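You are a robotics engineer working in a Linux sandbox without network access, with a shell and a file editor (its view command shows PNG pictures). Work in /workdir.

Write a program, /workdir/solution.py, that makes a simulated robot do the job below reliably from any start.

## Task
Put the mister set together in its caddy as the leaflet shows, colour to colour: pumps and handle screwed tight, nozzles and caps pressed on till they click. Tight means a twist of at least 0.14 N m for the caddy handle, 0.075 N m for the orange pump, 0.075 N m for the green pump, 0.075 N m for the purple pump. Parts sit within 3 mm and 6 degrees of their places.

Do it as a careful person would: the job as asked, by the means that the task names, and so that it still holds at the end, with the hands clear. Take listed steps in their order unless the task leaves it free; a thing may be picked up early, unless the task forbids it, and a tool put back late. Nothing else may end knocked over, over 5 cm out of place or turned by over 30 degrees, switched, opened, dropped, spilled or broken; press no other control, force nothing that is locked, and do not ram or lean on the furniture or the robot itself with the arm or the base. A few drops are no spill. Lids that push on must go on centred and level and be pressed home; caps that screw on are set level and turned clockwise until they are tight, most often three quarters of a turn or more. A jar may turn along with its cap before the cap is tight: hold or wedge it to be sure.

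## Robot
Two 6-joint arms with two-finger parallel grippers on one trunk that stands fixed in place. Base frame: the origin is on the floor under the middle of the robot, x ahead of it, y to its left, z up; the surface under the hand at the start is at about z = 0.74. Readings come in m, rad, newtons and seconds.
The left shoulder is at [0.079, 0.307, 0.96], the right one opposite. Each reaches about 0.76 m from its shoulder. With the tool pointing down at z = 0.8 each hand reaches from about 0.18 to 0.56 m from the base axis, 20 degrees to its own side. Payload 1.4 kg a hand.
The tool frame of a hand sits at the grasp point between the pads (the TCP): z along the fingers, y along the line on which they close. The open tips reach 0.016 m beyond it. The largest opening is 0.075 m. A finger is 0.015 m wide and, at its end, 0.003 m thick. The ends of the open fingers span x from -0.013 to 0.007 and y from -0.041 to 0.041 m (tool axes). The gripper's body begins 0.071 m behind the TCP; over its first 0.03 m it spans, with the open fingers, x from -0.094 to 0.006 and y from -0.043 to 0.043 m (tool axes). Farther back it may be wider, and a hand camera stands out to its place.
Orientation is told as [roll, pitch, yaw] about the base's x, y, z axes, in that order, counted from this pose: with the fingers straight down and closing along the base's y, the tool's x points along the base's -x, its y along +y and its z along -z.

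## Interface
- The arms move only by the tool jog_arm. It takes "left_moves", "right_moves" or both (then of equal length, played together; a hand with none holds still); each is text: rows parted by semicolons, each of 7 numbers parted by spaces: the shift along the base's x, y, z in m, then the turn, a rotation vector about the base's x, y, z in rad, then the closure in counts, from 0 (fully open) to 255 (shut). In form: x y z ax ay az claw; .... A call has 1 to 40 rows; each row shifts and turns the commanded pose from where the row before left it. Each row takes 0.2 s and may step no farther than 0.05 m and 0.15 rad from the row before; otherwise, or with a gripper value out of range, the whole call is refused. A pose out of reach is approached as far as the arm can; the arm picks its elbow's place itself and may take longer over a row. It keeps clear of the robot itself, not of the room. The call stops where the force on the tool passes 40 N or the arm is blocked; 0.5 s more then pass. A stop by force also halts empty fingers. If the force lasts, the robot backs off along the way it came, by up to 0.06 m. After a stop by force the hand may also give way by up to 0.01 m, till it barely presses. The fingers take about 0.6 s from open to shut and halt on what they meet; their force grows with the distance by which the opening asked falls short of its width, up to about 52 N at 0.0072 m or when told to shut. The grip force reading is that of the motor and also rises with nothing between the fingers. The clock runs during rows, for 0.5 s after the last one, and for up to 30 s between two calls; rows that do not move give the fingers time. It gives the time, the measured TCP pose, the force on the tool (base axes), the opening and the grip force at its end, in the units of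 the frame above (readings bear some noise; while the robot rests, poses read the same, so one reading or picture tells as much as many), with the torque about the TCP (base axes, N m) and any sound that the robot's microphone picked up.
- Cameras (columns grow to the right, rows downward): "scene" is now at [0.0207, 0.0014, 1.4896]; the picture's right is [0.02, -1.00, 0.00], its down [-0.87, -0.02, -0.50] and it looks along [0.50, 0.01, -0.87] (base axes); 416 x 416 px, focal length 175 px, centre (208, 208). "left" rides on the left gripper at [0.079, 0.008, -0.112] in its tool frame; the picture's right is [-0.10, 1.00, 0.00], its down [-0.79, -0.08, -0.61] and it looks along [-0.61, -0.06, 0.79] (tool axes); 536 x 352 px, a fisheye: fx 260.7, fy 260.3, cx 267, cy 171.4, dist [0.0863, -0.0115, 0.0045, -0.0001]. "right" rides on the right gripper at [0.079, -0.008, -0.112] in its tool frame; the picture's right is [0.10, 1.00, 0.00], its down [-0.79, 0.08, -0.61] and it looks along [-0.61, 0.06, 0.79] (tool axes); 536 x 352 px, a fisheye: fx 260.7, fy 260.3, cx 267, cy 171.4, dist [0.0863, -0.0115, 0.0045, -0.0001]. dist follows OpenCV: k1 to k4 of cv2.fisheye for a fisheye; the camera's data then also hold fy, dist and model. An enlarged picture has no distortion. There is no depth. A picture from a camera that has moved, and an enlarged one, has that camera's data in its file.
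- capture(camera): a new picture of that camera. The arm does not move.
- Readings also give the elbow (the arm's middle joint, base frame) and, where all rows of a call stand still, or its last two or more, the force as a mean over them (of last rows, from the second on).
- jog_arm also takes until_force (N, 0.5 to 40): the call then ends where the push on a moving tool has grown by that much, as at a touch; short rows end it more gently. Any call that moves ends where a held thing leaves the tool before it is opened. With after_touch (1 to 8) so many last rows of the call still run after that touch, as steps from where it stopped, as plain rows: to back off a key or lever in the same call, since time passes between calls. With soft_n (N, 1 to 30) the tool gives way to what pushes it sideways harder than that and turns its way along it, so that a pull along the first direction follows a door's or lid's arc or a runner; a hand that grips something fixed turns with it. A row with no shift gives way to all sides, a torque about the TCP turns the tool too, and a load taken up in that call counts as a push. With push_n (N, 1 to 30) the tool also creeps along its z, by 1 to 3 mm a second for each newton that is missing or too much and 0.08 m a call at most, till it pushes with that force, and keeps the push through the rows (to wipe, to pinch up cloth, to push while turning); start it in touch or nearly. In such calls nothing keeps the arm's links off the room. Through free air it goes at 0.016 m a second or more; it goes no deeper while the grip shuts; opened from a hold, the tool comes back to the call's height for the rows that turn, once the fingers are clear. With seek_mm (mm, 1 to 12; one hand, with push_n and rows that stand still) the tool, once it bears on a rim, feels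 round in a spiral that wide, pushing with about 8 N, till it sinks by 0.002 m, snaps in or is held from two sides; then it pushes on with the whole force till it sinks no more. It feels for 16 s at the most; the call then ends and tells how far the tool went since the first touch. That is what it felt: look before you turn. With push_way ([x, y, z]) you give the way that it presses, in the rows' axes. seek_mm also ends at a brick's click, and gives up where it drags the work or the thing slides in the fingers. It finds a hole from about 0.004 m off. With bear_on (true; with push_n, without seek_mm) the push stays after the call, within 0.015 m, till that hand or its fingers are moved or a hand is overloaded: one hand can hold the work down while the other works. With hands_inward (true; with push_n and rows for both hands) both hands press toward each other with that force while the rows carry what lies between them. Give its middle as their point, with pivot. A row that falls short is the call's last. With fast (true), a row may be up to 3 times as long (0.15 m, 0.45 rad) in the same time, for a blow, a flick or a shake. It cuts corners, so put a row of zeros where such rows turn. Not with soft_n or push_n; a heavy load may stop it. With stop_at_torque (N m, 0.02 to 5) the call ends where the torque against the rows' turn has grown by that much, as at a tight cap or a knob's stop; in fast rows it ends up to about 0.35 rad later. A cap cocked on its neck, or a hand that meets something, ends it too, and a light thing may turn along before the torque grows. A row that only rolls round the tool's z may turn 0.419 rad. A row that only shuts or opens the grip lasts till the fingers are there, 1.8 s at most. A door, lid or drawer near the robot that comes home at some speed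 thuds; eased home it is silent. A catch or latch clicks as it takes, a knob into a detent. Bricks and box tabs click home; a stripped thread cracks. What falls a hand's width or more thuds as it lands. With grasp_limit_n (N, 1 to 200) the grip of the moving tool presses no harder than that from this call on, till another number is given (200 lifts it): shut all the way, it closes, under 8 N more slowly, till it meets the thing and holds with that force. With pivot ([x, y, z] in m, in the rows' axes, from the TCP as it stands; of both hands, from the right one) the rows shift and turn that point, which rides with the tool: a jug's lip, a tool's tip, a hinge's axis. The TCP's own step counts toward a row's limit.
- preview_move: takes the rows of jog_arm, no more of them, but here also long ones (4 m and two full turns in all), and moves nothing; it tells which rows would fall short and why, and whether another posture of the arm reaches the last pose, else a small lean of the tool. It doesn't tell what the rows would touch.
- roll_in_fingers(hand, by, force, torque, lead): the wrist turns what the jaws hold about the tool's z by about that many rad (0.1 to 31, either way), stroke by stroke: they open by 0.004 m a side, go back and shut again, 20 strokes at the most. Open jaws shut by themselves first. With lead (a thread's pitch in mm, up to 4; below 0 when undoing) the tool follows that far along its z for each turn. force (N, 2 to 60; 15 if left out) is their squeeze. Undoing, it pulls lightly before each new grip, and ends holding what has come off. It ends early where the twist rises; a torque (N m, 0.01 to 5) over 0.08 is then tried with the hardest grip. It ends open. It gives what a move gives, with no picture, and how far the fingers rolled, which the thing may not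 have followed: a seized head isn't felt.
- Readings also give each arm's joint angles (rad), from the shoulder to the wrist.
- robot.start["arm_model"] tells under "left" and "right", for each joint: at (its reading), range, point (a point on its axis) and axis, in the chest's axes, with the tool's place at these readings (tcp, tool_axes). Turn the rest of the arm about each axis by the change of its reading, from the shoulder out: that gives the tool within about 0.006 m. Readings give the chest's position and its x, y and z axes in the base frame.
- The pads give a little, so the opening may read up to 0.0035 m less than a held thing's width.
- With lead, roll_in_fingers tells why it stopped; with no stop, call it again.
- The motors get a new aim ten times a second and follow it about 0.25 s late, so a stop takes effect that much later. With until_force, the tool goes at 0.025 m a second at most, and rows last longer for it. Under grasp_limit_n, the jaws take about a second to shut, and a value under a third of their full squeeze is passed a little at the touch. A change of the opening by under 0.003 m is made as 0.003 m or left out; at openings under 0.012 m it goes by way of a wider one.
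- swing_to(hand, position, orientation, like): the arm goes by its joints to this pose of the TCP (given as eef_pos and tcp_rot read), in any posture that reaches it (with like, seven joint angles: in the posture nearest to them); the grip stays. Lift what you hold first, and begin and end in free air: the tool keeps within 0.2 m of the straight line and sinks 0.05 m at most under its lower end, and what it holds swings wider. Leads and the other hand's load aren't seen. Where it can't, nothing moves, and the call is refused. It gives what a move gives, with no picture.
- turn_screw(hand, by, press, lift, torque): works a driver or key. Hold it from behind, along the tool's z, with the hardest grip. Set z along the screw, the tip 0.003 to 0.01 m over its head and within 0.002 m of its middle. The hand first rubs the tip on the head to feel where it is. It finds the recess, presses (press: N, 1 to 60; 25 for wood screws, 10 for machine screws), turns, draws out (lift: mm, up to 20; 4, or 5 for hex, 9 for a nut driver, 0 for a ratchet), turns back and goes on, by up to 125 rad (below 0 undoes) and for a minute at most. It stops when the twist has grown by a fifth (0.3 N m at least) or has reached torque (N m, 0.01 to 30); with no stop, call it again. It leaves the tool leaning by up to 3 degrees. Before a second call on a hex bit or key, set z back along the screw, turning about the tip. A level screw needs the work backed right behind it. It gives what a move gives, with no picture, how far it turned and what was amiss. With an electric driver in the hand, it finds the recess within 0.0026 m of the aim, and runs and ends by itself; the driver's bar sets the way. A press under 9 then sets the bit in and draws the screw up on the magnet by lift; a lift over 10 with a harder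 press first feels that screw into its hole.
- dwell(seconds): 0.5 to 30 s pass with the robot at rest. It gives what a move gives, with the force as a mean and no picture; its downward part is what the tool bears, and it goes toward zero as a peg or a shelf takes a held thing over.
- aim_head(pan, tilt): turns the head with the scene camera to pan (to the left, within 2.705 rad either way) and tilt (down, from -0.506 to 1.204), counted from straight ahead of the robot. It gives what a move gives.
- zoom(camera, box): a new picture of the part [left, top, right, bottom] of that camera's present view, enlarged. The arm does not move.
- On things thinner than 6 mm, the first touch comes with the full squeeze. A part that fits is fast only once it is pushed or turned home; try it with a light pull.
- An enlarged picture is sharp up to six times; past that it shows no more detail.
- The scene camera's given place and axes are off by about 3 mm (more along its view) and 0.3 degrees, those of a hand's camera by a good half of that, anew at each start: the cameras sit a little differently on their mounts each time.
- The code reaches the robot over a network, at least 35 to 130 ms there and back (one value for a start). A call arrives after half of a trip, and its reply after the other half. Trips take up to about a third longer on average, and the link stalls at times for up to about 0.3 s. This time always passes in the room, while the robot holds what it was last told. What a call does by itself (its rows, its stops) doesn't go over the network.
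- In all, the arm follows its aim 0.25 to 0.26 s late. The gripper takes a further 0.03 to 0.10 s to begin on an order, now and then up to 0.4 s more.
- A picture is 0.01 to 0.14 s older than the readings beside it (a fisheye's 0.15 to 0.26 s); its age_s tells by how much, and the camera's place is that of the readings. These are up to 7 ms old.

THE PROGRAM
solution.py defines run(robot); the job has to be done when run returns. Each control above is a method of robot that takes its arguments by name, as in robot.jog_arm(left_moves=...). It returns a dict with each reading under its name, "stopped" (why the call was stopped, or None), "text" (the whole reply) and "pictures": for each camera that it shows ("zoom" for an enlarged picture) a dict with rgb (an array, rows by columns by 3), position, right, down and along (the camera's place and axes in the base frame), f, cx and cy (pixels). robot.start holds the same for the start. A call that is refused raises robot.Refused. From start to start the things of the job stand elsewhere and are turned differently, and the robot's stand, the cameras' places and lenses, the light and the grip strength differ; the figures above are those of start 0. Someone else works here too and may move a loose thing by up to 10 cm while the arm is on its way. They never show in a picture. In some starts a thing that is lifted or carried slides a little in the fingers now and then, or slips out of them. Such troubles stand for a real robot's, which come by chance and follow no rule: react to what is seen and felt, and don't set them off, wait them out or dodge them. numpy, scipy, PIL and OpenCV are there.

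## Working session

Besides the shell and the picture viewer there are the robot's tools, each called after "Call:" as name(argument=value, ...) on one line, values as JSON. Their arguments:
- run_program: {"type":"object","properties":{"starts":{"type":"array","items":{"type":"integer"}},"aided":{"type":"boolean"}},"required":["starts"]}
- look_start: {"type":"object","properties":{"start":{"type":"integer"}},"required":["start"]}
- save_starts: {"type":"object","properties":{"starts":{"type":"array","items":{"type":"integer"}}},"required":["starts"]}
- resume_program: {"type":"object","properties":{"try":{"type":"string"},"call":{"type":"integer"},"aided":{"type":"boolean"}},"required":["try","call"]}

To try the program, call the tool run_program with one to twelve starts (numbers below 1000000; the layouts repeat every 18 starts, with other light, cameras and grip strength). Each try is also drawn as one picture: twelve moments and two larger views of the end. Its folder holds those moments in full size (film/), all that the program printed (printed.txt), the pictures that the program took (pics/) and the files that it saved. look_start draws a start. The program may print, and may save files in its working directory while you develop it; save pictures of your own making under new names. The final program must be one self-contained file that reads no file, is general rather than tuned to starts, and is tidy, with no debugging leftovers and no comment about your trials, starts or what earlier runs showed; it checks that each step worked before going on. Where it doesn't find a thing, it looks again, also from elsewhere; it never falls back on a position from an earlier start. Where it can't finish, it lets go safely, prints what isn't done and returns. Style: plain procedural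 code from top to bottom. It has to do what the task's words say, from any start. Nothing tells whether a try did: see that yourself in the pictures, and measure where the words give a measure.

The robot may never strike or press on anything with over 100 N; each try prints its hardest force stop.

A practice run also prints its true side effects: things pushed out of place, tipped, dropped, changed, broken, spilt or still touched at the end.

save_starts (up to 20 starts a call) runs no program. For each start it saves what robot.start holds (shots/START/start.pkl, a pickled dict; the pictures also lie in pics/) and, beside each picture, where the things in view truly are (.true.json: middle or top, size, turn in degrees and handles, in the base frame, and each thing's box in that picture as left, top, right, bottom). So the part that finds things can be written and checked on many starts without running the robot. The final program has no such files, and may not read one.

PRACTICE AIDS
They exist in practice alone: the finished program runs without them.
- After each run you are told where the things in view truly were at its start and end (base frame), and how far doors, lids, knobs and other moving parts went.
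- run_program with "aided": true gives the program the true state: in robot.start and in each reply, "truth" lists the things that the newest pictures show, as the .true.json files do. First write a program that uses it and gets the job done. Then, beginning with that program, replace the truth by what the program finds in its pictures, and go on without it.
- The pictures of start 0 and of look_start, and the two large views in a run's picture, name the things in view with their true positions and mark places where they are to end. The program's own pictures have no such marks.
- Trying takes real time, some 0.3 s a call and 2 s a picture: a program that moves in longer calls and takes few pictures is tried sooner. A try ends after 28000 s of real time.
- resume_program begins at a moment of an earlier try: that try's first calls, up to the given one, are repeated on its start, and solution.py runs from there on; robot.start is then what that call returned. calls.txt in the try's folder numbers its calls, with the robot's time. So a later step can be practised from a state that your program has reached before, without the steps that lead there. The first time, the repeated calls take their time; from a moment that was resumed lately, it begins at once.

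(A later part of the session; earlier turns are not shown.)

```bash
cd /workdir && cat src/p4_vision.py src/p5_calibration.py src/p6_planning.py
```

```text
# ---------------------------------------------------------------- pictures and fitting shapes to them

SIGHT_STEPS = np.r_[np.arange(1.2, 30, 1.2), np.arange(30, 180, 3.0), np.arange(180, 400, 10.0)] * MM


def camera_pose(picture):
    pose = shift(picture['position'])
    pose[:3, :3] = Rotation.from_matrix(np.array([picture['right'], picture['down'], picture['along']]).T).as_matrix()
    return pose


def camera_now(camera):
    if camera == 'scene':
        return world['scene fix'] @ camera_pose(world['lens']['scene'])
    return tool_now(camera) @ arms[camera]['mount'] @ nudge(arms[camera]['errors'][18:24])


def project(view, points):
    local = apply(view['to camera'], points)
    return local[..., :2] / np.maximum(local[..., 2:], 1e-3) * view['f'] + view['centre']


def rays(view, pixels):
    pixels = (np.asarray(pixels, float) - view['centre']) / view['f']
    return np.concatenate([pixels, np.ones_like(pixels[..., :1])], -1) @ view['to camera'][:3, :3]


def on_level(view, pixels, height):
    """Where the rays through pixels meet a level plane."""
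    ray = rays(view, pixels)
    return view['eye'] + ray * ((height - view['eye'][2]) / np.minimum(ray[..., 2:], -1e-3))


def in_picture(view, pixels, border=3):
    return (pixels > border).all(-1) & (pixels < np.array(view['rgb'].shape[1::-1]) - 1 - border).all(-1)


def with_shades(view):
    """Add a smoothed picture, and its logarithmic hue and brightness, whose steps count alike in light and shade."""
    view['smooth'] = cv2.GaussianBlur(view['rgb'].astype(np.float32), (0, 0), 0.9)
    shades = np.log(view['smooth'] + 12)
    grey = shades.mean(2, keepdims=True)
    view['shades'], view['blurred'] = np.dstack([2.5 * (shades - grey), grey]), {}
    return view


def look(camera, point, radius):
    """An enlarged picture of the ball of this radius round a point."""
    lens = world['lens'][camera]
    local = apply(inverse(camera_now(camera)), point)
    off_axis = angle_between(local, UP)
    if camera == 'scene':
        bend, half = np.tan(min(off_axis, 1.2)), radius / max(local[2], 0.1) * lens['f']
    else:
        bend = off_axis * (1 + sum(k * off_axis ** (2 * i + 2) for i, k in enumerate(lens['dist'])))
        half = np.arctan(radius / length(local)) * lens['f']
    size = np.array(lens['rgb'].shape[1::-1])
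    half = np.clip(half, 30, size[1] / 2)
    middle = np.clip(unit(local[:2]) * bend * lens['f'] + [lens['cx'], lens['cy']], half, size - half)
    box = [int(v) for v in np.r_[middle - half, middle + half]]
    picture = world['robot'].zoom(camera=camera, box=box)['pictures']['zoom']
    pose = camera_now(camera)
    return with_shades({'camera': camera, 'rgb': picture['rgb'], 'f': picture['f'], 'eye': pose[:3, 3],
                        'centre': np.array([picture['cx'], picture['cy']]) - 0.5, 'to camera': inverse(pose)})


def hidden(view, points, solids, margin):
    """Which points lie behind one of the solids or behind the camera's own fingers."""
    ways = unit(view['eye'] - points)
    out = np.zeros(len(points), bool)
    for solid in solids:
        near = ~out & (length(np.cross(middle_of(solid) - points, ways)) < solid['extent'] + margin)
        if near.any():
            out[near] = (distance_to(solid, points[near, None] + ways[near, None] * SIGHT_STEPS[:, None]) < margin).any(1)
    if view['camera'] != 'scene':
        out |= behind_fingers(view['camera'], view['eye'], points)
    return out


def visible_lines(view, pieces, pose, others):
    """The lines that a rigid group of pieces (kind, pose in the group) shows at a pose, in the group's frame."""
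    spacing = 6 * length(pose[:3, 3] - view['eye']) / view['f']
    points, tangents = [], []
    for kind, inner in pieces:
        local, tangent = outline(kind, apply(inverse(pose @ inner), view['eye']), spacing)
        points.append(apply(inner, local))
        tangents.append(tangent @ inner[:3, :3].T)
    points, tangents = np.vstack(points), np.vstack(tangents)
    placed = apply(pose, points)
    keep = in_picture(view, project(view, placed))
    own = [new_thing(kind, pose @ inner) for kind, inner in pieces]
    keep[keep] = ~hidden(view, placed[keep], own, -0.15 * MM)
    keep[keep] = ~hidden(view, placed[keep], others, max(1.0 * MM, spacing / 3))
    return points[keep], tangents[keep]


def pixels_and_normals(view, pose, points, tangents):
    pixels = project(view, apply(pose, points))
    along = unit(project(view, apply(pose, points + 1e-4 * tangents)) - pixels)
    return pixels, np.c_[along[:, 1], -along[:, 0]]


def sample(image, pixels):
    pixels = pixels.astype(np.float32)
    return cv2.remap(image, pixels[..., 0], pixels[..., 1], cv2.INTER_LINEAR, borderMode=cv2.BORDER_REPLICATE)


def find_edges(view, pixels, normals, reach):
    """For each pixel, how far along its normal the clearest edge lies, and whether there is one."""
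    offsets = np.arange(-reach - 1.5, reach + 1.6, 0.5)
    colours = sample(view['smooth'], pixels[:, None] + offsets[:, None] * normals[:, None])
    steps = (colours[:, 4:] - colours[:, :-4]) / (colours.mean(1, keepdims=True) + 12)
    grey = steps.mean(2, keepdims=True)
    change = np.hypot(2.5 * length(steps - grey), grey[..., 0])
    before, middle, after, offsets = change[:, :-2], change[:, 1:-1], change[:, 2:], offsets[3:-3]
    peaks = middle * (middle >= before) * (middle >= after)
    pick = np.arange(len(pixels)), np.argmax(peaks * np.exp(-0.5 * (offsets / reach) ** 2), 1)
    bend = np.minimum(before[pick] - 2 * middle[pick] + after[pick], -1e-9)
    return offsets[pick[1]] + 0.25 * np.clip((before[pick] - after[pick]) / bend, -1, 1), peaks[pick] > 0.05


def best_slide(view, pixels, normals, reach):
    """The shift in the picture, within reach, that lays lines on the most edges."""
    step = max(1, round(reach / 12))
    if step not in view['blurred']:
        view['blurred'][step] = cv2.GaussianBlur(view['shades'], (0, 0), step)
    shades = view['blurred'][step]
    slides = np.array([s for s in itertools.product(np.arange(-reach, reach + step, step), repeat=2) if np.hypot(*s) <= reach])
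    thin = max(1, len(pixels) // 80)
    spots, across = pixels[::thin] + slides[:, None], normals[::thin] * 1.5 * step
    change = length(sample(shades, spots + across) - sample(shades, spots - across))
    score = np.tanh(change / 0.3).mean(1) * (1 - 0.15 * (length(slides) / reach) ** 2)
    return slides[np.argmax(score)]


def fit(view, pieces, pose, frame, spread, reach, others=()):
    """Fit a group of pieces to a picture's edges, starting within reach of a pose.

    The group may shift along and turn about the axes of frame, by about spread. Gives the pose, the share of its
    lines that lie on edges, and the covariance of the six changes.
    """
    spread = np.asarray(spread, float)
    to_frame = inverse(frame) @ pose
    points, tangents = visible_lines(view, pieces, pose, others)
    if len(points) < 15:
        return pose, 0.0, np.diag(spread ** 2)
    pixels, normals = pixels_and_normals(view, pose, points, tangents)
    slide = best_slide(view, pixels, normals, max(3.0, reach * view['f'] / length(pose[:3, 3] - view['eye'])))
    change = np.zeros(6)
    for search in (None, 12, 9, 7, 5, 4, 3, 2.5, 2.5):
        now = frame @ nudge(change * spread) @ to_frame
        if search in (12, 7, 3):
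            points, tangents = visible_lines(view, pieces, now, others)
            if len(points) < 15:
                return pose, 0.0, np.diag(spread ** 2)
        pixels, normals = pixels_and_normals(view, now, points, tangents)
        found, good = (normals @ slide, np.ones(len(points), bool)) if search is None else find_edges(view, pixels, normals, search)
        edges = pixels + found[:, None] * normals
        for _ in range(3):
            trials = [frame @ nudge((change + 1e-3 * e) * spread) @ to_frame for e in np.vstack([np.zeros(6), np.eye(6)])]
            gaps = np.array([((project(view, apply(trial, points)) - edges) * normals).sum(1) for trial in trials])
            slope = (gaps[1:] - gaps[0]).T / 1e-3
            weight = good / (1 + (gaps[0] / (0.35 * (search or 100))) ** 2) * min(1.0, 60 / len(points))
            information = slope.T @ (slope * weight[:, None]) + np.eye(6)
            change = change - np.linalg.solve(information, slope.T @ (weight * gaps[0]) + change)
    share = float(np.mean(good & (np.abs(gaps[0]) < 1.5)))
    return frame @ nudge(change * spread) @ to_frame, share, inverse(information) * np.outer(spread, spread)


# ---------------------------------------------------------------- calibration on the caddy

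# Usual size and spread of an arm's errors, in mm and mrad.
USUAL_ERRORS, ERROR_SPREAD = np.array([
    [(0, 12), (0, 10), (0, 10), (0, 30), (0, 30), (0, 40)],                 # offset of each joint
    [(0, 0.01), (0.5, 0.3), (0.3, 0.3), (7, 3), (11, 5), (0, 0.01)],        # sag for each N m
    [(2.5, 0.3), (0.2, 0.2), (0, 0.2), (0.2, 0.2), (0.7, 0.3), (0.9, 0.3)],  # play
    [(0, 1.6), (0, 1.6), (0, 1.8), (0, 2.5), (0, 2.5), (0, 2.5)],           # the camera's mount
    [(0, 5), (0, 4), (0, 2), (0, 4), (-14, 5), (0, 0.01)],                  # the arm's base
]).reshape(-1, 2).T / 1000
VIEW_SCATTER = np.diag(np.r_[np.full(3, 0.25 * MM), np.full(3, 0.0012)] ** 2)


def start_up(robot):
    start = robot.start
    for store in (world, arms, things):
        store.clear()
    world.update({'robot': robot, 'lens': dict(start['pictures']), 'scene fix': np.eye(4), 'table': 0.74, 'upset': False,
                  'facing': turn(UP * heading(start['pictures']['scene']['along']))})
    for hand in HANDS:
        arms[hand] = build_arm(start, hand)
        arms[hand].update(errors=USUAL_ERRORS.copy(), slack=np.zeros(6), band=FRICTION_BAND.copy(), bias=np.zeros(6),
                          claw=0, load=None, mount=inverse(read_pose(start, hand)) @ camera_pose(start['pictures'][hand]))
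    take_reading(start)
    for arm in arms.values():
        arm['aim'], arm['command'] = arm['q'].copy(), chain(arm, arm['q'])[0]


def standing_at(place, height):
    return shift([place[0], place[1], height]) @ turn(UP * place[2])


def set_caddy(pose):
    """Put the caddy, and all that has been set into it, at a pose."""
    motion = pose @ inverse(things['caddy']['pose'])
    for name, thing in things.items():
        if name == 'caddy' or thing['state'] in ('started', 'set'):
            thing['pose'] = motion @ thing['pose']


def note_sighting(hand, view, pose, covariance):
    """Keep the caddy's pose as a hand's camera saw it; the covariance is about the middle of its top."""
    arm = arms[hand]
    world['sightings'].append(dict(hand=hand, q=arm['q'], slack=arm['slack'], seen=view['to camera'] @ pose @ shift(UP * CADDY_TOP),
                                   weight=np.linalg.cholesky(inverse(covariance + VIEW_SCATTER)).T))


def calibrate():
    """Find both arms' errors, the table's height and the caddy's place that best explain all sightings."""
    caddy, count = things['caddy']['pose'], len(USUAL_ERRORS)
    groups = []
    for k, hand in enumerate(HANDS):
        own = [s for s in world['sightings'] if s['hand'] == hand]
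        if own:
            groups.append((k, arms[hand], {key: np.array([s[key] for s in own]) for key in own[0]}))

    def unpack(x):
        place = np.r_[caddy[:2, 3], heading(caddy[:, 0])] + x[-3:] * [0.02, 0.02, 0.2]
        return USUAL_ERRORS + x[:-4].reshape(2, count) * ERROR_SPREAD, standing_at(place, 0.74 + x[-4] * 3 * MM)

    def misfit(x):
        errors, pose = unpack(x)
        out = [x]
        for k, arm, seen in groups:
            tools = tool_at(HANDS[k], seen['q'], seen['slack'], errors[k])
            gap = six_of(inverse(pose @ shift(UP * CADDY_TOP)) @ tools @ arm['mount'] @ nudge(errors[k, 18:24]) @ seen['seen'])
            gap = np.einsum('nij,nj->ni', seen['weight'], gap)
            out.append((gap / (1 + (length(gap)[:, None] / 6) ** 2) ** 0.25).ravel())
        return np.concatenate(out)

    guess = np.ravel([(arms[hand]['errors'] - USUAL_ERRORS) / ERROR_SPREAD for hand in HANDS])
    errors, pose = unpack(least_squares(misfit, np.r_[guess, (caddy[2, 3] - 0.74) / (3 * MM), 0, 0, 0], max_nfev=15, ftol=1e-4).x)
    for hand, own in zip(HANDS, errors):
        arms[hand]['errors'] = own
    world['table'] = pose[2, 3]
    set_caddy(pose)


def fit_caddy(view, reach):
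    pose = things['caddy']['pose']
    return fit(view, [('caddy', np.eye(4))], pose, pose @ shift(UP * CADDY_TOP), [0.02] * 3 + [0.06] * 3, reach, others_than('caddy'))


# ---------------------------------------------------------------- keeping clear of things

# The robot's plate, its arms' bases and its camera pole, as rounded boxes: low corner, high corner, rounding.
ROBOT_BODY = [((-0.2, -0.43, 0.79), (0.16, 0.43, 0.851), 0.01), ((0, 0, 0), (0, 0, 1.5), 0.04),
              ((0.06, 0.3, 0.8), (0.074, 0.3, 0.96), 0.056), ((0.06, -0.3, 0.8), (0.074, -0.3, 0.96), 0.056)]


def hand_balls(width):
    """The gripper and its camera as balls (x, y, z, radius) in the tool's frame."""
    balls = []
    for height in np.array([-14.5, -10, -5, 1, 8, 16, 25, 35, 46, 57]) * MM:
        back, front, thick = (np.interp(height, FINGER[:, 0], FINGER[:, i]) for i in (1, 2, 3))
        for x in np.linspace(back + thick / 2, front - thick / 2, int((front - back) / max(thick, 5 * MM)) + 2):
            balls += [(x, side * (width + thick) / 2, -height, thick / 2) for side in (-1, 1)]
    balls += [(x, y, -0.079, 0.015) for x in np.linspace(-0.082, -0.006, 5) for y in np.linspace(-0.032, 0.032, 4)]
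    balls += [(-0.045, 0, -height, 0.032) for height in (0.11, 0.135, 0.16, 0.185)]
    balls += [(x, 0.1 * x * side, -0.124, 0.007) for x in np.linspace(0, 0.065, 6) for side in (-1, 1)]
    balls += [(0.085, side * 0.008, -0.122, 0.017) for side in (-1, 1)]
    balls = np.array(balls)
    balls[:, 3] += 0.03 * (FINGER_TIP - balls[:, 2])
    return balls


def load_balls(kind, hold):
    """A held part as small balls in the tool's frame."""
    profile = SHAPES[kind]['profile']
    marks = np.vstack([np.linspace(a, b, int(length(b - a) / 0.008) + 2) for a, b in zip(profile, profile[1:])])
    points = np.vstack([ring(UP * z, r, 1.0)[0][::1 if r > 0.005 else 3] for z, r in marks])
    return np.c_[apply(hold, points), np.zeros(len(points))]


def clearance(hand, q, balls, skip=(), floor=0.0):
    """For each set of motor angles, the least gap from the arm and the balls to the things and to a floor at the table."""
    arm = arms[hand]
    q = np.atleast_2d(q)
    tools, (_, joints, axes) = tool_at(hand, q), chain(arm, q)
    outward = unit(joints[:, 4] - joints[:, 5] - ((joints[:, 4] - joints[:, 5]) * axes[:, 5]).sum(1)[:, None] * axes[:, 5])
    links = [joints[:, 4] + 0.028 * outward] + [joints[:, 3] + s * (joints[:, 2] - joints[:, 3]) for s in (0, 0.2, 0.4)]
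    centres = np.concatenate([balls[:, :3] @ tools[:, :3, :3].transpose(0, 2, 1) + tools[:, None, :3, 3], np.stack(links, 1)], 1)
    radii = np.broadcast_to(np.r_[balls[:, 3], np.full(len(links), 0.042)], centres.shape[:2])
    gaps = np.minimum(centres[..., 2] - radii - world['table'] - floor, 0.06)
    for low, high, radius in ROBOT_BODY:
        outside = length(np.maximum(np.maximum(low - centres, centres - high), 0)) - radius - radii
        gaps = np.minimum(gaps, 3 * outside)
    for name, thing in things.items():
        if name not in skip and name != arm['load']:
            near = length(centres - middle_of(thing)) - radii < thing['extent'] + 0.06
            gaps[near] = np.minimum(gaps[near], distance_to(thing, centres[near]) - radii[near])
    return gaps.min(1)


def balls_now(hand):
    arm = arms[hand]
    balls = hand_balls(arm['width'])
    return np.vstack([balls, load_balls(things[arm['load']]['kind'], arm['hold'])]) if arm['load'] else balls


def raised(hand, q, angle):
    """The angles with the shoulder drawn back, which lifts the hand anywhere in the arm's reach."""
    limits = arms[hand]['range']
    return np.clip(q + angle * np.array([0, -1, 0, 1, 0, 0]), np.minimum(limits[:, 0] + 0.05, q), np.maximum(limits[:, 1] - 0.05, q))


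def travel(hand, goal, margin=0.025, pace=1.0):
    """Go to motor angles by the lowest of some arched ways that stays high and keeps a margin from everything."""
    start, balls = arms[hand]['q'], balls_now(hand)
    ends = clearance(hand, [start, goal], balls)
    cruise = world['table'] + (0.095 if 'handle' in things else 0.16)
    best = (-np.inf, -np.inf, None)
    for lifts in sorted(itertools.product((0, 0.08, 0.18, 0.3, 0.45, 0.65), repeat=2), key=sum):
        corners = [start, raised(hand, start, lifts[0]), raised(hand, goal, lifts[1]), goal]
        path = np.vstack([np.linspace(a, b, int(np.abs(b - a).max() / 0.05) + 2) for a, b in zip(corners, corners[1:])])
        tools = tool_at(hand, path)
        gone, to_go = (length(tools[:, :3, 3] - tools[end, :3, 3]) for end in (0, -1))
        lowest = (tools[:, 2, :3] @ balls[:, :3].T).min(1) + tools[:, 2, 3]
        height = (lowest - np.minimum(cruise, np.minimum(lowest[0] + 0.4 * gone, lowest[-1] + 0.4 * to_go))).min()
        spare = (clearance(hand, path, balls) - np.minimum(margin, np.minimum(ends[0] + 0.15 * gone, ends[1] + 0.15 * to_go))).min()
        best = max(best, (min(spare, -0.002), min(height, -0.008), corners[1:]), key=lambda way: way[:2])
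        if best[:2] == (-0.002, -0.008):
            break
    if best[0] < -0.6 * margin:
        raise Trouble('no clear way for the %s arm' % hand)
    return follow(hand, best[2], pace)


def park(hand):
    """Fold an arm out to its side, clear of the other arm and of the scene camera's view."""
    aside = heading(world['facing'][:, 0]) * (1 if hand == 'left' else -1)
    parked = np.array([-1.4 - max(aside, 0), 0.0, 1.6, 1.42, np.pi / 2, 0.0])
    if np.abs(parked - arms[hand]['q']).max() > 0.1:
        travel(hand, parked, 0.04)


def take_turn(hand):
    park(HANDS[1 - HANDS.index(hand)])


def viewpoint(hand, point, yaw, tilt, distance, lean=0.0):
    """The tool pose whose camera sees a point at a distance, just clear of the fingertips."""
    pose = turn(level(yaw) * lean) @ tool_pose([0, 0, 0], yaw, tilt)
    camera = pose @ arms[hand]['mount']
    return shift(point - apply(camera, unit(np.array([0, -0.33, 1])) * distance)) @ pose


def azimuth_from(hand, point):
    return heading(point - arms[hand]['point'][0])


def viewpoints(hand, point, distances, margin):
    """Motor angles from which a hand's camera sees a point, and where the camera then is."""
    poses = np.array([viewpoint(hand, point, azimuth_from(hand, point) + yaw, tilt, distance, lean) for yaw, tilt, distance, lean in
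                      itertools.product(np.linspace(-1.5, 1.5, 7), (-0.25, 0, 0.25, 0.5), distances, (-0.4, 0, 0.4))])
    options, room = motor_angles(hand, poses)
    usable = (room > 0.1) & (clearance(hand, options, hand_balls(FULL_OPENING)) > margin)
    return options[usable], (poses[usable] @ arms[hand]['mount'])[:, :3, 3]


def look_from(hand, q, point, radius):
    take_turn(hand)
    open_to(hand, FULL_OPENING)
    travel(hand, q, 0.04)
    rest(hand)
    return look(hand, point, radius)


def sight_caddy(hand, count):
    """Look at the caddy from postures that differ as much as they can, and calibrate on what is seen."""
    top = apply(things['caddy']['pose'], UP * CADDY_TOP)
    options, eyes = viewpoints(hand, top, (0.24, 0.3), 0.045)
    taken, reach, good = [np.zeros(6)], 0.035, 0
    while good < count and len(taken) <= min(len(options), good + 4):
        novelty = length((options[:, None] - np.array(taken)) * [1, 1, 1, 1, 1.5, 0.5]).min(1)
        taken.append(options[np.argmax(novelty * unit(eyes - top)[:, 2] ** (100 * reach))])
        view = look_from(hand, taken[-1], top, 0.11 + reach)
        pose, share, covariance = fit_caddy(view, reach)
        if share > 0.7:
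            note_sighting(hand, view, pose, covariance)
            calibrate()
            good, reach = good + 1, max(reach * 0.6, 0.008)
    if good < min(count - 2, len(options)):
        raise Trouble('the %s camera does not find the caddy' % hand)
```

```bash
cd /workdir && cat src/p7_survey.py
```

```text
# ---------------------------------------------------------------- finding things in a picture

AREA = np.array([[0.17, -0.52], [0.88, 0.52]])  # ahead and to the left, as the head faces at the start
TILE = 76
# For each colour, against the table's white: the range of hue, the least chroma and the most brightness.
TINTS = {'orange': (0.35, 0.95, 0.25, 1), 'green': (2.15, 2.95, 0.16, 1), 'purple': (-1.4, -0.65, 0.16, 1),
         'wood': (0.95, 1.5, 0.2, 1), 'brown': (0.1, 0.95, 0.1, -0.5), 'steel': (-4, 4, 0, -0.3)}
# The parts in the order in which they are put in, with their kinds and colours.
PARTS = {'funnel': ('funnel', 'steel'),
         **{'%s %s' % (colour, kind): (kind, colour) for kind in ('bottle', 'pump', 'nozzle', 'cap') for colour in COLOURS},
         'handle': ('handle', 'brown')}


def overview():
    """One sharp picture of the work area, pieced together from enlarged pictures of the scene camera."""
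    lens, pose = world['lens']['scene'], camera_now('scene')
    whole = {'to camera': inverse(pose), 'f': lens['f'], 'centre': np.array([lens['cx'], lens['cy']])}
    corners = list(itertools.product(*AREA.T, (world['table'], world['table'] + 0.06)))
    corners = project(whole, apply(world['facing'], corners))
    size = np.array(lens['rgb'].shape[1::-1])
    counts = np.minimum(np.ceil(np.ptp(corners, axis=0) / TILE), size // TILE).astype(int)
    first = np.clip((corners.min(0) + corners.max(0) - counts * TILE) / 2, 0, size - counts * TILE).astype(int)
    tiles = [[world['robot'].zoom(camera='scene', box=[int(v) for v in (left, top, left + TILE, top + TILE)])['pictures']['zoom']
              for left in first[0] + TILE * np.arange(counts[0])] for top in first[1] + TILE * np.arange(counts[1])]
    corner = tiles[0][0]
    return with_shades({'camera': 'scene', 'rgb': np.vstack([np.hstack([tile['rgb'] for tile in row]) for row in tiles]),
                        'f': corner['f'], 'centre': np.array([corner['cx'], corner['cy']]) - 0.5,
                        'eye': pose[:3, 3], 'to camera': inverse(pose)})


def tint(view, colour):
    """Which pixels have a colour. The brightest quarter of the picture is taken for the white of the table."""
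    if 'tints' not in view:
        some = view['smooth'][::4, ::4].reshape(-1, 3)
        white = np.median(some[some.sum(1) >= np.percentile(some.sum(1), 75)], axis=0)
        shades = np.log((view['smooth'] + 4) / (white + 4))
        warm, yellow = shades[..., 0] - shades[..., 1], shades[..., 1] - shades[..., 2]
        hue, chroma, bright = np.arctan2(yellow, warm), np.hypot(warm, yellow), shades.mean(2)
        view['tints'] = {name: ((hue > low) & (hue < high) & (chroma > least) & (bright < most)).astype(np.float32)
                         for name, (low, high, least, most) in TINTS.items()}
        view['tints']['steel'] *= chroma < 0.25
        view['tints']['orange'] += view['tints']['wood'] * (view['smooth'][..., 0] > 245)  # glare turns orange yellow
    return view['tints'][colour]


def in_area(points):
    local = apply(inverse(world['facing']), points)[..., :2]
    return ((local > AREA[0]) & (local < AREA[1])).all(-1)


def table_grid(spacing):
    ahead, left = np.meshgrid(*(np.arange(low, high, spacing) for low, high in AREA.T))
    return apply(world['facing'], np.c_[ahead.ravel(), left.ravel(), np.full(ahead.size, world['table'])])


def colour_marks(kind):
    """Points on a block with the colour that they have (weight 1) or lack (weight -1)."""
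    if kind == 'caddy':
        marks = [(colour, ring([*place, RING_TOP], 22 * MM, 0.012)[0], 1) for colour, place in SOCKETS.items()]
        return marks + [('wood', np.vstack([ring([*FUNNEL_HOLE, CADDY_TOP], r, 1)[0] for r in (0.014, 0.028)]), 1)]
    if kind == 'rack':
        along = np.linspace(-0.105, 0.105, 8)
        return [('wood', np.array([(x, y, z) for y in along for x, z in ((-0.034, 0.008), (-0.016, 0.07), (0.016, 0.07))]), 1),
                ('wood', np.array([(x, y, z) for y in along for x, z in ((-0.052, 0), (0.036, 0.07))]), -1)]
    pictures = [(0, y, z) for y in (-0.112, -0.136, -0.16) for z in (0.022, 0.05, 0.078)] + [(0, y, 0.032) for y in (-0.02, 0, 0.02)]
    paper = [(0, y, z) for y in (-0.19, -0.08, -0.05, 0.06) for z in (0.02, 0.05, 0.08)]
    return [('wood', np.array(pictures), 1), ('wood', np.array(paper), -1)]


def find_block(view, kind, spots, yaws):
    """The pose near one of the spots and yaws at which a block best shows in a picture, and how well it shows."""
    others = [thing for thing in others_than(kind) if thing['state'] == 'loose']
    for thing in others:
        spots = spots[distance_to(thing, spots + UP * 0.005) > 0.03]
    lean = turn([0, LEAFLET_LEAN if kind == 'leaflet' else 0, 0])
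    scores = np.zeros((len(yaws), len(spots)))
    for colour, points, weight in colour_marks(kind):
        blurred = cv2.GaussianBlur(tint(view, colour), (0, 0), 2.5)
        for k, yaw in enumerate(yaws):
            scores[k] += weight * sample(blurred, project(view, spots[:, None] + apply(turn(UP * yaw) @ lean, points))).mean(1)
    best = (0.0, None)
    for _ in range(8):
        k, j = np.unravel_index(np.argmax(scores), scores.shape)
        scores[np.ix_(np.cos(yaws - yaws[k]) > 0.99, length(spots - spots[j]) < 0.02)] = -1
        frame = shift(spots[j]) @ turn(UP * yaws[k])
        solids = others_than(kind) if kind != 'caddy' else others + carried_by_caddy(frame)
        pose, share, _ = fit(view, [(kind, np.eye(4))], frame @ lean, frame, [0.01, 0.01, 0, 0, 0, 0.1], 0.01, solids)
        if share > best[0]:
            best = (share, pose)
    return best


def carried_by_caddy(pose):
    """The parts that have been set, as they would stand with the caddy at a pose."""
    return [dict(thing, pose=pose @ inverse(things['caddy']['pose']) @ thing['pose'])
            for thing in things.values() if thing['state'] != 'loose']


def at_rest(kind, point, yaw, tilt):
    """The pose of a part that rests on a level top, with the middle of its coloured stretch over a point of that top."""
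    z, r = SHAPES[kind]['profile'].T
    pose = turn(UP * yaw) @ turn([0, tilt, 0])
    over = apply(pose, UP * SHAPES[kind]['coloured'].mean()) * [1, 1, 0]
    return shift(point - over + UP * (r * np.sin(tilt) - z * np.cos(tilt)).max()) @ pose


def fit_resting(view, name, pose, reach):
    """Fit a part that rests on something to a picture. Gives its pose, and how well its lines and colour show."""
    kind, colour = PARTS[name]
    low, high = SHAPES[kind]['coloured']
    frame = shift(apply(pose, UP * (low + high) / 2)) @ turn(UP * heading(pose[:, 2]))
    spread = [reach, reach] + ([2 * MM, 0, 0.05, 0.3] if is_lying(pose) else [1 * MM, 0.003, 0.003, 0])
    pose, share, _ = fit(view, [(kind, np.eye(4))], pose, frame, spread, reach, others_than(name))
    inner = apply(pose, np.vstack([ring(UP * z, 0.6 * SHAPES[kind]['radius'], 1)[0] for z in np.linspace(low, high, 7)[1:-1]]))
    inner = inner[in_picture(view, project(view, inner)) & ~hidden(view, inner, others_than(name), MM)]
    if len(inner) < 10:
        return pose, 0.0
    coloured = sample(tint(view, colour), project(view, inner)[None]).mean()
    across = unit(np.cross(pose[:3, 2], view['eye'] - frame[:3, 3])) * (SHAPES[kind]['radius'] + 4 * MM)
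    beside = apply(pose, np.outer(np.linspace(low, high, 7), UP)) + np.array([across, -across])[:, None]
    spills = sample(tint(view, colour), project(view, beside)).mean() * (kind != 'funnel')
    return pose, share * min(1.0, coloured / 0.6) * min(1.0, 0.7 + len(inner) / 150) * (1 - 0.5 * spills)


def blobs(view, name, height):
    """Where the clearest patches of a part's colour and size lie, taken to be at a height, that nothing known explains."""
    kind, colour = PARTS[name]
    middle = on_level(view, np.array(view['rgb'].shape[1::-1]) / 2, height)
    size = SHAPES[kind]['radius'] * view['f'] / apply(view['to camera'], middle)[2]
    mask = cv2.resize(tint(view, colour), None, fx=0.5, fy=0.5, interpolation=cv2.INTER_AREA)
    strength = cv2.GaussianBlur(mask, (0, 0), 0.3 * size) - cv2.GaussianBlur(mask, (0, 0), 0.8 * size)
    window = np.ones((int(size / 2) * 2 + 1,) * 2, np.uint8)
    rows, columns = np.nonzero((strength >= cv2.dilate(strength, window)) & (strength > 0.12))
    points = on_level(view, 2 * np.c_[columns, rows][np.argsort(-strength[rows, columns])] + 0.5, height)
    points = points[in_area(points)]
    return points[~hidden(view, points, others_than(name), 0.0)][:5]


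def guesses(view, name):
    """Poses from which to fit a part: as it usually rests and, once something has gone wrong, as it may have fallen."""
    kind = PARTS[name][0]
    poses = []
    if kind == 'funnel' and 'rack' in things:
        poses = [things['rack']['pose'] @ shift([0, y, FUNNEL_IN_RACK]) for y in RACK_HOLES]
    for tilt in SHAPES[kind]['tilts'][:None if world['upset'] else 1 - bool(poses)]:
        height = apply(at_rest(kind, UP * world['table'], 0, tilt), UP * SHAPES[kind]['coloured'].mean())[2]
        for point in blobs(view, name, height):
            point[2] = world['table']
            poses += [at_rest(kind, point, yaw, tilt) for yaw in (np.arange(0, 6.28, 0.35) if np.sin(tilt) > 0.5 else [0])]
    return poses


def find_part(view, name, poses):
    """Of some rough poses, the one from which a part best fits a picture without standing in something else."""
    best = (0.0, None)
    for pose in poses:
        pose, score = fit_resting(view, name, pose, 0.8 * SHAPES[PARTS[name][0]]['radius'])
        if score > best[0]:
            axis = apply(pose, np.outer(np.linspace(*SHAPES[PARTS[name][0]]['coloured'], 3), UP))
            if all(distance_to(other, axis).min() > 2 * MM for other in others_than(name)):
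                best = (score, pose)
    return best


def find_parts(view, names):
    """Add those of the named parts that a picture shows, the clearest first."""
    tried = {}
    for needed in (0.82, 0.7, 0.6) if view['camera'] != 'scene' else (0.82, 0.72):
        for name in sorted(names, key=lambda name: -SHAPES[PARTS[name][0]]['radius']):
            if name not in things:
                if name not in tried or tried[name][0] != len(things):
                    tried[name] = (len(things), *find_part(view, name, guesses(view, name)))
                _, score, pose = tried[name]
                if score > needed:
                    things[name] = new_thing(PARTS[name][0], pose, PARTS[name][1])
                    say('  found', name, '%.2f' % score, pose[:3, 3] * 1000, pose[:3, 2])


def find_clutter(view):
    """Take patches of colour that nothing known explains for low boxes."""
    mask = cv2.morphologyEx(sum(tint(view, colour) for colour in COLOURS), cv2.MORPH_OPEN, np.ones((5, 5), np.uint8))
    count, labels, stats, _ = cv2.connectedComponentsWithStats((mask[::3, ::3] > 0).astype(np.uint8))
    for label in range(1, count):
        if 30 < stats[label, cv2.CC_STAT_AREA] < 1000:
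            points = on_level(view, 3 * np.argwhere(labels == label)[:, ::-1], world['table'] + 0.012)
            points = points[~hidden(view, points, things.values(), 3 * MM)]
            if len(points) > 30:
                middle, size, angle = cv2.minAreaRect(points[:, :2].astype(np.float32))
                boxes = np.array([[(0, 0, 0.01), (size[0] / 2, size[1] / 2, 0.01)]])
                things['clutter %d' % label] = new_thing('clutter', standing_at([*middle, np.radians(angle)], world['table']), None, boxes)


def find_blocks(view):
    """Find the caddy, the rack and the leaflet, unless they still are where they were."""
    facing = heading(world['facing'][:, 0])
    spots = table_grid(0.008)
    spots = spots[in_picture(view, project(view, spots))]
    wooden = sample(cv2.GaussianBlur(tint(view, 'wood'), (0, 0), 12), project(view, spots + UP * 0.02)[None])[0] > 0.15
    for kind, where, yaws, needed in (('caddy', spots[wooden], np.arange(0, 6.28, 0.14), 0.65),
                                      ('rack', spots[wooden], facing + np.arange(-1.57, 1.57, 0.07), 0.5),
                                      ('leaflet', spots, facing + np.arange(-0.7, 0.7, 0.07), 0.45)):
        share = 0.0
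        if kind in things:
            pose = things[kind]['pose']
            pose, share, _ = fit(view, [(kind, np.eye(4))], pose, shift(pose[:3, 3]), [0.01, 0.01, 0, 0, 0, 0.1], 0.01, others_than(kind))
        if share < needed + 0.1 and len(where):
            share, pose = max((share, pose if share else None), find_block(view, kind, where, yaws), key=lambda found: found[0])
        say('  block', kind, '%.2f' % share)
        if share > needed and kind == 'caddy' and kind in things:
            set_caddy(pose)
        elif share > needed:
            things[kind] = new_thing(kind, pose)
    if 'caddy' not in things:
        raise Trouble('the caddy is not to be seen')


def drop_the_gone(view):
    """Forget loose parts that a picture should show but does not, and follow those that have shifted."""
    for name in [name for name in PARTS if name in things and things[name]['state'] == 'loose']:
        thing = things[name]
        axis = apply(thing['pose'], np.outer(np.linspace(*SHAPES[thing['kind']]['coloured'], 5), UP))
        if in_picture(view, project(view, axis)).all() and not hidden(view, axis, others_than(name), 3 * MM).any():
            pose, score = fit_resting(view, name, thing['pose'], 8 * MM)
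            if score < 0.55 and not thing.get('out of sight'):
                del things[name]
            elif score > 0.8 and length(pose[:3, 3] - thing['pose'][:3, 3]) > 8 * MM:
                thing['pose'] = pose


# ---------------------------------------------------------------- surveying the table

def missing():
    return [name for name in PARTS if name not in things]


def field():
    """The outline of the stretch on which the things of the job stand, and which therefore is table."""
    feet = [middle_of(thing)[None, :2] for name, thing in things.items() if name in PARTS and thing['state'] != 'held']
    feet += [apply(things[kind]['pose'], CORNERS * BLOCKS[kind][0, 1])[:, :2] for kind in ('caddy', 'rack') if kind in things]
    world['feet'] = cv2.convexHull(np.vstack([world.get('feet', feet[0]), *feet]).astype(np.float32))[:, 0]
    return world['feet']


def outside_field(points):
    outline_points = field()
    return np.array([-cv2.pointPolygonTest(outline_points, (float(x), float(y)), True) for x, y, _ in points])


def look_onto(points, weights, radius):
    """A picture from the hand's camera that can best see some points."""
    middle = np.average(points, 0, weights)
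    best = (0.0, None, None)
    for hand in HANDS:
        for q, eye in zip(*viewpoints(hand, middle, (0.22, 0.3, 0.38), 0.03)):
            clear = ~hidden({'camera': 'scene', 'eye': eye}, points, [t for t in things.values() if t['boxes'] is not None
                                                                      or distance_to(t, middle) > 0.005], 2 * MM)
            score = (weights @ clear) * (1 + unit(eye - middle)[2]) / np.sqrt(length(eye - middle)) / (1 + 0.05 * q[5] ** 2)
            if score > best[0]:
                best = (score, hand, q)
    return look_from(best[1], best[2], middle, radius) if best[0] else None


def behind_arms(view, points):
    """Which points the robot's arms hide from the scene camera."""
    joints = [np.vstack([arm['point'][0], chain(arm, arm['q'])[1]]) for arm in arms.values()]
    links = np.vstack([np.linspace(own[:-1], own[1:], 8).reshape(-1, 3) for own in joints])
    return (length(np.cross(links - view['eye'], unit(points - view['eye'])[:, None])) < 0.06).any(1)


def unexplained(view, colour):
    """Points on the table at which a picture shows a colour that no known thing accounts for."""
    pixels = 4 * np.argwhere(cv2.erode(tint(view, colour), np.ones((3, 3), np.uint8))[::4, ::4] > 0)[:, ::-1]
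    points = on_level(view, pixels, world['table'] + 0.012)
    points = points[in_area(points)]
    return points[~hidden(view, points, [t for t in things.values() if t['colour'] == colour or t['kind'] in ('caddy', 'leaflet')], 4 * MM)]


def hiding_places(view, name):
    """Points at which a part that a picture does not show may be, and how likely each is."""
    kind, colour = PARTS[name]
    points = table_grid(0.012)
    points[:, 2] = apply(at_rest(kind, points[0], 0, SHAPES[kind]['tilts'][0]), UP * SHAPES[kind]['coloured'].mean())[2]
    points = points[hidden(view, points, others_than('leaflet'), -1 * MM) | behind_arms(view, points)
                    | ~in_picture(view, project(view, points))]
    points = points[np.min([distance_to(thing, points) for thing in things.values()], axis=0) > 3 * MM]
    weights = np.exp(-np.maximum(outside_field(points), 0) / 0.08)
    traces = unexplained(view, colour)
    traces = traces[outside_field(traces) < 0.03]
    traces = traces[::len(traces) // 200 + 1]
    return np.vstack([points, traces]), np.r_[weights, np.full(len(traces), min(5.0, 60 / (len(traces) + 1)))]


def hunt(name, points, weights, count):
    """Look for a part with the hands' cameras, at the likeliest points first."""
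    for _ in range(count):
        if name in things or not len(points):
            return
        near = length(points[:, None] - points[weights > 0.2 * weights.max()]) < 0.07
        near = near[:, np.argmax(weights @ near)]
        view = look_onto(points[near], weights[near], 0.13)
        if view:
            sought = missing()
            find_parts(view, sought)
            for found in set(sought) & set(things):
                things[found].update({'out of sight': True, 'seen closely': True})
            weights = weights * np.where(in_picture(view, project(view, points), 20) & ~hidden(view, points, things.values(), MM), 0.02, 1)
        weights[near] *= 0.4


def look_closely(name):
    """Tell from close by which way a lying part points."""
    thing = things[name]
    low, high = SHAPES[thing['kind']]['coloured']
    middle = apply(thing['pose'], UP * (low + high) / 2)
    points = np.vstack([middle, ring(middle, 0.02, 1)[0]])
    view = look_onto(points, np.r_[6.0, np.ones(len(points) - 1)], 0.09)
    del things[name]
    if view:
        find_parts(view, [name] + missing())
    if name not in things:
        raise Trouble('the %s is not where it seemed to be' % name)
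    things[name].update({'out of sight': thing.get('out of sight'), 'seen closely': True})


def survey(names, count):
    """Bring the map of the table up to date, and look from elsewhere for those of the named parts that do not show."""
    for hand in HANDS:
        park(hand)
    view = overview()
    for name in [name for name in things if name.startswith('clutter')]:
        del things[name]
    find_blocks(view)
    drop_the_gone(view)
    find_parts(view, missing())
    for name, places in [(name, hiding_places(view, name)) for name in names if name not in things]:
        hunt(name, *places, count)
    find_clutter(view)


def get_ready():
    """Map the table, calibrate both arms on the caddy, and bring the scene camera into line with them."""
    world.update({'sightings': [], 'scene fix': np.eye(4), 'table': 0.74})
    world.pop('feet', None)
    things.clear()
    survey([], 0)
    seen = things['caddy']['pose']
    for hand in HANDS:
        sight_caddy(hand, 8)
    park(HANDS[-1])
    seen, share, _ = fit(look('scene', seen[:3, 3], 0.15), [('caddy', np.eye(4))], seen, seen, [0.02, 0.02, 0, 0, 0, 0.1], 0.02,
                         others_than('caddy'))
    if share < 0.6:
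        raise Trouble('the caddy has moved')
    world['scene fix'] = things['caddy']['pose'] @ inverse(seen)
    for thing in others_than('caddy'):
        thing['pose'] = world['scene fix'] @ thing['pose']
    survey(PARTS, 3)
```

```bash
cd /workdir && cat src/p8_handling.py
```

```text
# ---------------------------------------------------------------- choosing grasps

# For each kind: the height at which the pads take it, its width there and the squeeze (N).
GRIPS = {'bottle': (47 * MM, 36 * MM, 30), 'funnel': (37 * MM, 36 * MM, 20), 'pump': (66 * MM, 27 * MM, 30),
         'nozzle': (11 * MM, 14.4 * MM, 30), 'cap': (19 * MM, 27 * MM, 30), 'handle': (131 * MM, 27.6 * MM, 50)}
# Ways to grasp: how much wider than the part the jaws open, how deep it sits in them, and what that way costs.
GRASPS = ((20 * MM, 10 * MM, 0), (10 * MM, 10 * MM, 2), (10 * MM, 13 * MM, 4))
LEANS = np.radians(np.arange(-170, 181, 10))
YAWS = np.radians(np.arange(-180, 180, 12))
STAND_OFF = 50 * MM
REGRASP_COST = 10


def hold_for(kind, lean, depth=10 * MM):
    """A part's pose in the tool's frame, with its axis crossing the pads and the fingers leaning against it."""
    height = GRIPS[kind][0]
    if abs(lean) > 1.7 and kind in ('cap', 'nozzle'):
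        height = SHAPES[kind]['height'] - height
    return shift([-4 * MM, 0, depth]) @ inverse(tool_pose(UP * height, 0, lean))


def spins_of(pose):
    """The equal poses of a round part that let the jaws close level: all round if it stands, two if it lies."""
    if not is_lying(pose):
        return np.array([pose @ turn(UP * yaw) for yaw in YAWS])
    rise = heading(pose[2, :2])
    return np.array([pose @ turn(UP * yaw) for yaw in (rise, rise + np.pi)])


def in_field(hand, point):
    """Whether a point in the tool's frame lies in the field of the hand's camera."""
    _, down, along = apply(inverse(arms[hand]['mount']), point)
    return abs(np.arctan2(down, along)) < 0.6


def strain_of(hand, tools, width, skip, rise=None, watched=(0, 0, 30 * MM)):
    """How awkward it is to come to each of these tool poses; infinite where it cannot be done.

    The tool comes along its fingers, or straight down from a rise. On the way its camera should see the watched point.
    """
    cost = np.full(len(tools), np.inf)
    index = np.flatnonzero(tools[:, 2, 2] < -0.3)
    if len(index):
        ways = np.array([tools[index]] * 3)
        ways[..., :3, 3] += np.array([0, 0.4, 1])[:, None, None] * (-STAND_OFF * tools[index, :3, 2] if rise is None else UP * rise)
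        q, room = motor_angles(hand, ways)
        balls = hand_balls(width)
        lowest = (tools[index, 2, :3] @ balls[:, :3].T - balls[:, 3]).min(1) + tools[index, 2, 3]
        usable = (room.min(0) > 0.03) & (lowest > world['table'] + 0.5 * MM)
        index, q, room, near = index[usable], q[:, usable], room.min(0)[usable], ways[1, usable]
    if len(index):
        gap = clearance(hand, q.reshape(-1, 6), balls, skip, -10 * MM).reshape(3, -1).min(0)
        sight = np.linspace(watched, arms[hand]['mount'][:3, 3], 16)[1:]
        sight = sight @ near[:, :3, :3].transpose(0, 2, 1) + near[:, None, :3, 3]
        blind = np.any([distance_to(thing, sight).min(1) < 2 * MM for thing in others_than(*skip)], axis=0)
        blind = blind + 3 * (not in_field(hand, watched))
        cost[index] = np.where(gap > 0.5 * MM, 3 * blind + (np.maximum(12 * MM - gap, 0) / (4 * MM)) ** 2
                               + (np.maximum(0.2 - room, 0) / 0.08) ** 2 + (np.maximum(1.25 - q[..., 2].min(0), 0) / 0.2) ** 2
                               + (1 + tools[index, 2, 2]) / 0.17 + 0.3 * q[0, :, 5] ** 2, np.inf)
    return cost


def around(name):
    """The names of a part and of what it is fitted on, which do not count as being in the hand's way."""
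    return [name] + [other for other in stack_under(name) if PARTS[other][0] != 'bottle' or PARTS[name][0] == 'pump']


def best_grasp(hand, name, lean):
    """The easiest way to take a part with the fingers at this lean: cost, tool pose and opening."""
    thing = things[name]
    best = (np.inf, None, None)
    for extra, depth, price in GRASPS:
        if best[0] > price + 3:
            tools = spins_of(thing['pose']) @ inverse(hold_for(thing['kind'], lean, depth))
            width = GRIPS[thing['kind']][1] + extra
            cost = price + strain_of(hand, tools, width, around(name))
            if cost.min() < best[0]:
                best = (cost.min(), tools[np.argmin(cost)], width)
    return best


def best_spin(hand, name, hold):
    """The easiest way to bring a part down on its seat in this hold: the cost, and the part's pose."""
    kind = things[name]['kind']
    poses = spins_of(place_of(name))
    cost = 1.5 * strain_of(hand, poses @ inverse(hold), GRIPS[kind][1] + 8 * MM, around(name), FITS[kind]['rise'],
                           apply(hold, lip_of(name)))
    return cost.min(), poses[np.argmin(cost)]


def resting_places(name):
    """Poses in which a part can be put down on bare table, as groups of equal spins."""
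    thing = things[name]
    spots = table_grid(0.02)
    spots = spots[outside_field(spots) < -0.01]
    tilts = SHAPES[thing['kind']]['tilts'][:2 if thing['pose'][2, 2] < -0.8 else 1]
    room = np.min([distance_to(other, spots + UP * 0.01) for other in others_than(name)], axis=0)
    chosen = []
    for spot in spots[np.argsort(-room)][:np.sum(room > 0.035)]:
        if len(chosen) < 30 and all(length(spot - other) > 0.055 for other in chosen):
            chosen.append(spot)
    poses = [at_rest(thing['kind'], spot, yaw, tilt) for spot in chosen for tilt in tilts
             for yaw in (YAWS[::2] if np.sin(tilt) > 0.5 else [0])]
    balls = load_balls(thing['kind'], np.eye(4))[:, :3]
    points = np.array([apply(pose, balls) for pose in poses]).reshape(-1, len(balls), 3)
    free = np.min([distance_to(other, points).min(1) for other in others_than(name)], axis=0) > 0.012
    return [spins_of(pose) for pose, clear in zip(poses, free) if clear]


def resting_strain(hand, name, places, hold):
    """For each resting place, the strain of its easiest spin in this hold, and the number of that spin."""
    width = GRIPS[things[name]['kind']][1] + GRASPS[0][0]
    cost = strain_of(hand, np.concatenate(places) @ inverse(hold), width, [name], STAND_OFF)
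    groups = np.split(cost, np.cumsum([len(place) for place in places])[:-1])
    return np.array([group.min() for group in groups]), [np.argmin(group) for group in groups]


def detours(name, direct):
    """The cost from each hold, and from each resting place, to the seat when the part may be put down on the way."""
    places = resting_places(name)
    if not places:
        return direct, places, np.zeros(0)
    kind = things[name]['kind']
    strain = np.array([[resting_strain(hand, name, places, hold_for(kind, lean))[0] for lean in LEANS] for hand in HANDS])
    holding = direct
    for _ in range(3):
        resting = (strain + holding[..., None]).min((0, 1)) + REGRASP_COST
        holding = np.minimum(direct, (strain + resting).min(2))
    return holding, places, resting


def direct_costs(name):
    return np.array([[best_spin(hand, name, hold_for(things[name]['kind'], lean))[0] for lean in LEANS] for hand in HANDS])


def plan_pick(name):
    """The hand, tool pose and opening with which to take a part, so that it gets to its seat most easily."""
    grasps = [[best_grasp(hand, name, lean) for lean in LEANS] for hand in HANDS]
    first = np.array([[grasp[0] for grasp in row] for row in grasps])
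    onward = direct_costs(name)
    if (first + onward).min() > first.min() + REGRASP_COST + 5:
        onward = detours(name, onward)[0]
    k, j = np.unravel_index(np.argmin(first + onward), first.shape)
    say(' plan', name, HANDS[k], 'lean %.0f' % np.degrees(LEANS[j]), 'grasp %.1f onward %.1f' % (first[k, j], onward[k, j]))
    if not np.isfinite(first[k, j] + onward[k, j]):
        raise Trouble('neither hand can get the %s to its place' % name)
    return (HANDS[k], *grasps[k][j][1:])


def plan_put(hand, name):
    """Where to take a held part: whether to its seat or to a resting place, and in which pose."""
    hold = arms[hand]['hold']
    cost, pose = best_spin(hand, name, hold)
    if cost > REGRASP_COST + 5:
        _, places, resting = detours(name, direct_costs(name))
        if places:
            strain, spins = resting_strain(hand, name, places, hold)
            k = np.argmin(strain + resting)
            say(' put: direct %.1f, resting %.1f + %.1f' % (cost, strain[k], resting[k]), places[k][0][:3, 3] * 1000)
            if strain[k] + resting[k] < cost:
                return False, places[k][spins[k]]
    if not np.isfinite(cost):
        raise Trouble('the %s cannot be set down as it is held' % name)
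    return True, pose


# ---------------------------------------------------------------- picking and putting down

def look_at(hand, name, reach):
    return look(hand, middle_of(things[name]), things[name]['extent'] + reach)


def still_held(hand):
    return abs(arms[hand]['width'] + 1.5 * MM - GRIPS[things[arms[hand]['load']]['kind']][1]) < 4.5 * MM


def refit_load(hand, view):
    """Fit the held part's pose in the fingers to a picture; if it has slid or swung in them, search wider."""
    arm = arms[hand]
    thing, tool = things[arm['load']], tool_now(hand)
    pieces = [(thing['kind'], np.eye(4))]
    frame = shift(apply(tool, [-4 * MM, 0, 10 * MM])) @ turn(UP * (heading(tool[:, 1]) - np.pi / 2))
    pose, share, _ = fit(view, pieces, thing['pose'], frame, [0.7 * MM, 1 * MM, 1.5 * MM, 0.015, 0.04, 0.015], 3 * MM)
    for angle in (0, -0.15, 0.15, -0.35, 0.35, -0.6, 0.6) if share < 0.7 else ():
        start = frame @ turn([0, angle, 0]) @ inverse(frame) @ thing['pose']
        wide, wide_share, _ = fit(view, pieces, start, frame, [2 * MM, 1 * MM, 5 * MM, 0.015, 0.15, 0.015], 8 * MM)
        if wide_share > share + 0.1:
            pose, share = wide, wide_share
    if share < 0.45 or not still_held(hand):
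        raise Trouble('the %s is not in the hand as it should be' % arm['load'])
    arm['hold'], thing['pose'] = inverse(tool) @ pose, pose


def grasp(name):
    """Look at a part from close by and take hold of it. Gives the hand that holds it."""
    if is_lying(things[name]['pose']) and not things[name].get('seen closely'):
        look_closely(name)
    hand, tool, width = plan_pick(name)
    arm, thing = arms[hand], things[name]
    take_turn(hand)
    open_to(hand, FULL_OPENING if width > 45 * MM else width + 15 * MM)
    travel(hand, motor_angles(hand, tool @ shift(-UP * STAND_OFF))[0])
    open_to(hand, width)
    before = thing['pose']
    if thing['state'] == 'started':
        inspect(hand, name, [height_over_place(name)])
    else:
        thing['pose'], score = fit_resting(look_at(hand, name, 20 * MM), name, before, 12 * MM)
        if score < 0.5:
            del things[name]
            raise Trouble('the %s is not where it was' % name)
    pose = thing['pose']
    tool = pose @ inverse(before) @ tool
    if not np.isfinite(strain_of(hand, tool[None], width - 3 * MM, around(name))[0]):
        raise Trouble('the %s has to be taken in another way' % name)
    glide(hand, tool @ shift(-UP * 25 * MM))
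    glide(hand, tool, 0.3)
    squeeze(hand, GRIPS[thing['kind']][2])
    hold = inverse(tool_now(hand)) @ pose
    off_centre = apply(hold, UP * GRIPS[thing['kind']][0])[1]
    arm.update(load=name, hold=shift([0, -off_centre, 0]) @ hold)
    thing['state'] = 'held'
    if not still_held(hand):
        raise Trouble('the fingers have missed the %s' % name)
    return hand


def pick(name):
    hand = grasp(name)
    lift(hand, 40 * MM)
    refit_load(hand, look_at(hand, name, 5 * MM))
    return hand


def lift(hand, height):
    """Raise the tool, or as much of that as the arm can, keeping clear of what is over the hand's load."""
    tool = tool_now(hand)
    goals = np.array([shift(unit(UP - back * tool[:3, 2]) * height * share) @ tool for share in (1, 0.6) for back in (0, 0.6, 3)])
    paths = [line(hand, tool, goal) for goal in goals]
    balls, skip = balls_now(hand), around(arms[hand]['load']) if arms[hand]['load'] else ()
    gaps = [min(clearance(hand, path, balls, skip, -10 * MM)[len(path) // 3:].min(), 3 * MM) + min(room.min(), 0) for path, room in paths]
    follow(hand, paths[np.argmax(gaps)][0], 0.4)
    rest(hand)


def let_go(hand, state):
    """Ease off whatever the hand presses with, and open it."""
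    arm = arms[hand]
    follow(hand, [arm['q']], learn=False)
    things[arm['load']]['state'], arm['load'] = state, None
    open_to(hand, arm['width'] + 10 * MM)


def back_off(hand):
    """Draw the open fingers back from a part, by the way that is clearest."""
    tool = tool_now(hand)
    paths = [line(hand, tool, shift(unit(up * UP - tool[:3, 2]) * 45 * MM) @ tool) for up in (1, 0, 10)]
    balls = balls_now(hand)
    gaps = [min(clearance(hand, path, balls, (), -10 * MM).min(), 2 * MM) + min(room.min(), 0) for path, room in paths]
    follow(hand, paths[np.argmax(gaps)][0], 0.5)
    rest(hand)


def put_down(hand, name, pose):
    """Set a held part down on the table."""
    arm = arms[hand]
    travel(hand, motor_angles(hand, shift(UP * STAND_OFF) @ pose @ inverse(arm['hold']))[0], pace=0.7)
    rest(hand)
    refit_load(hand, look_at(hand, name, 5 * MM))
    tool = pose @ inverse(arm['hold'])
    lead = lead_down(hand, tool)
    plunge(hand, shift(UP * 10 * MM) @ tool, STAND_OFF - 10 * MM, lead)
    miss = tool_now(hand)[2, 3] - tool[2, 3] - 10 * MM
    plunge(hand, shift(-UP * (miss + 2 * MM)) @ tool, 21 * MM, lead)
    things[name].update({'out of sight': False, 'seen closely': True})
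    let_go(hand, 'loose')
    things[name]['pose'] = shift((things[name]['pose'] - pose)[:3, 3] * [1, 1, 0]) @ pose
    back_off(hand)
    things[name]['pose'], score = fit_resting(look_at(hand, name, 20 * MM), name, things[name]['pose'], 10 * MM)
    if score < 0.5:
        del things[name]
        raise Trouble('the %s has not stayed where it was put' % name)
```

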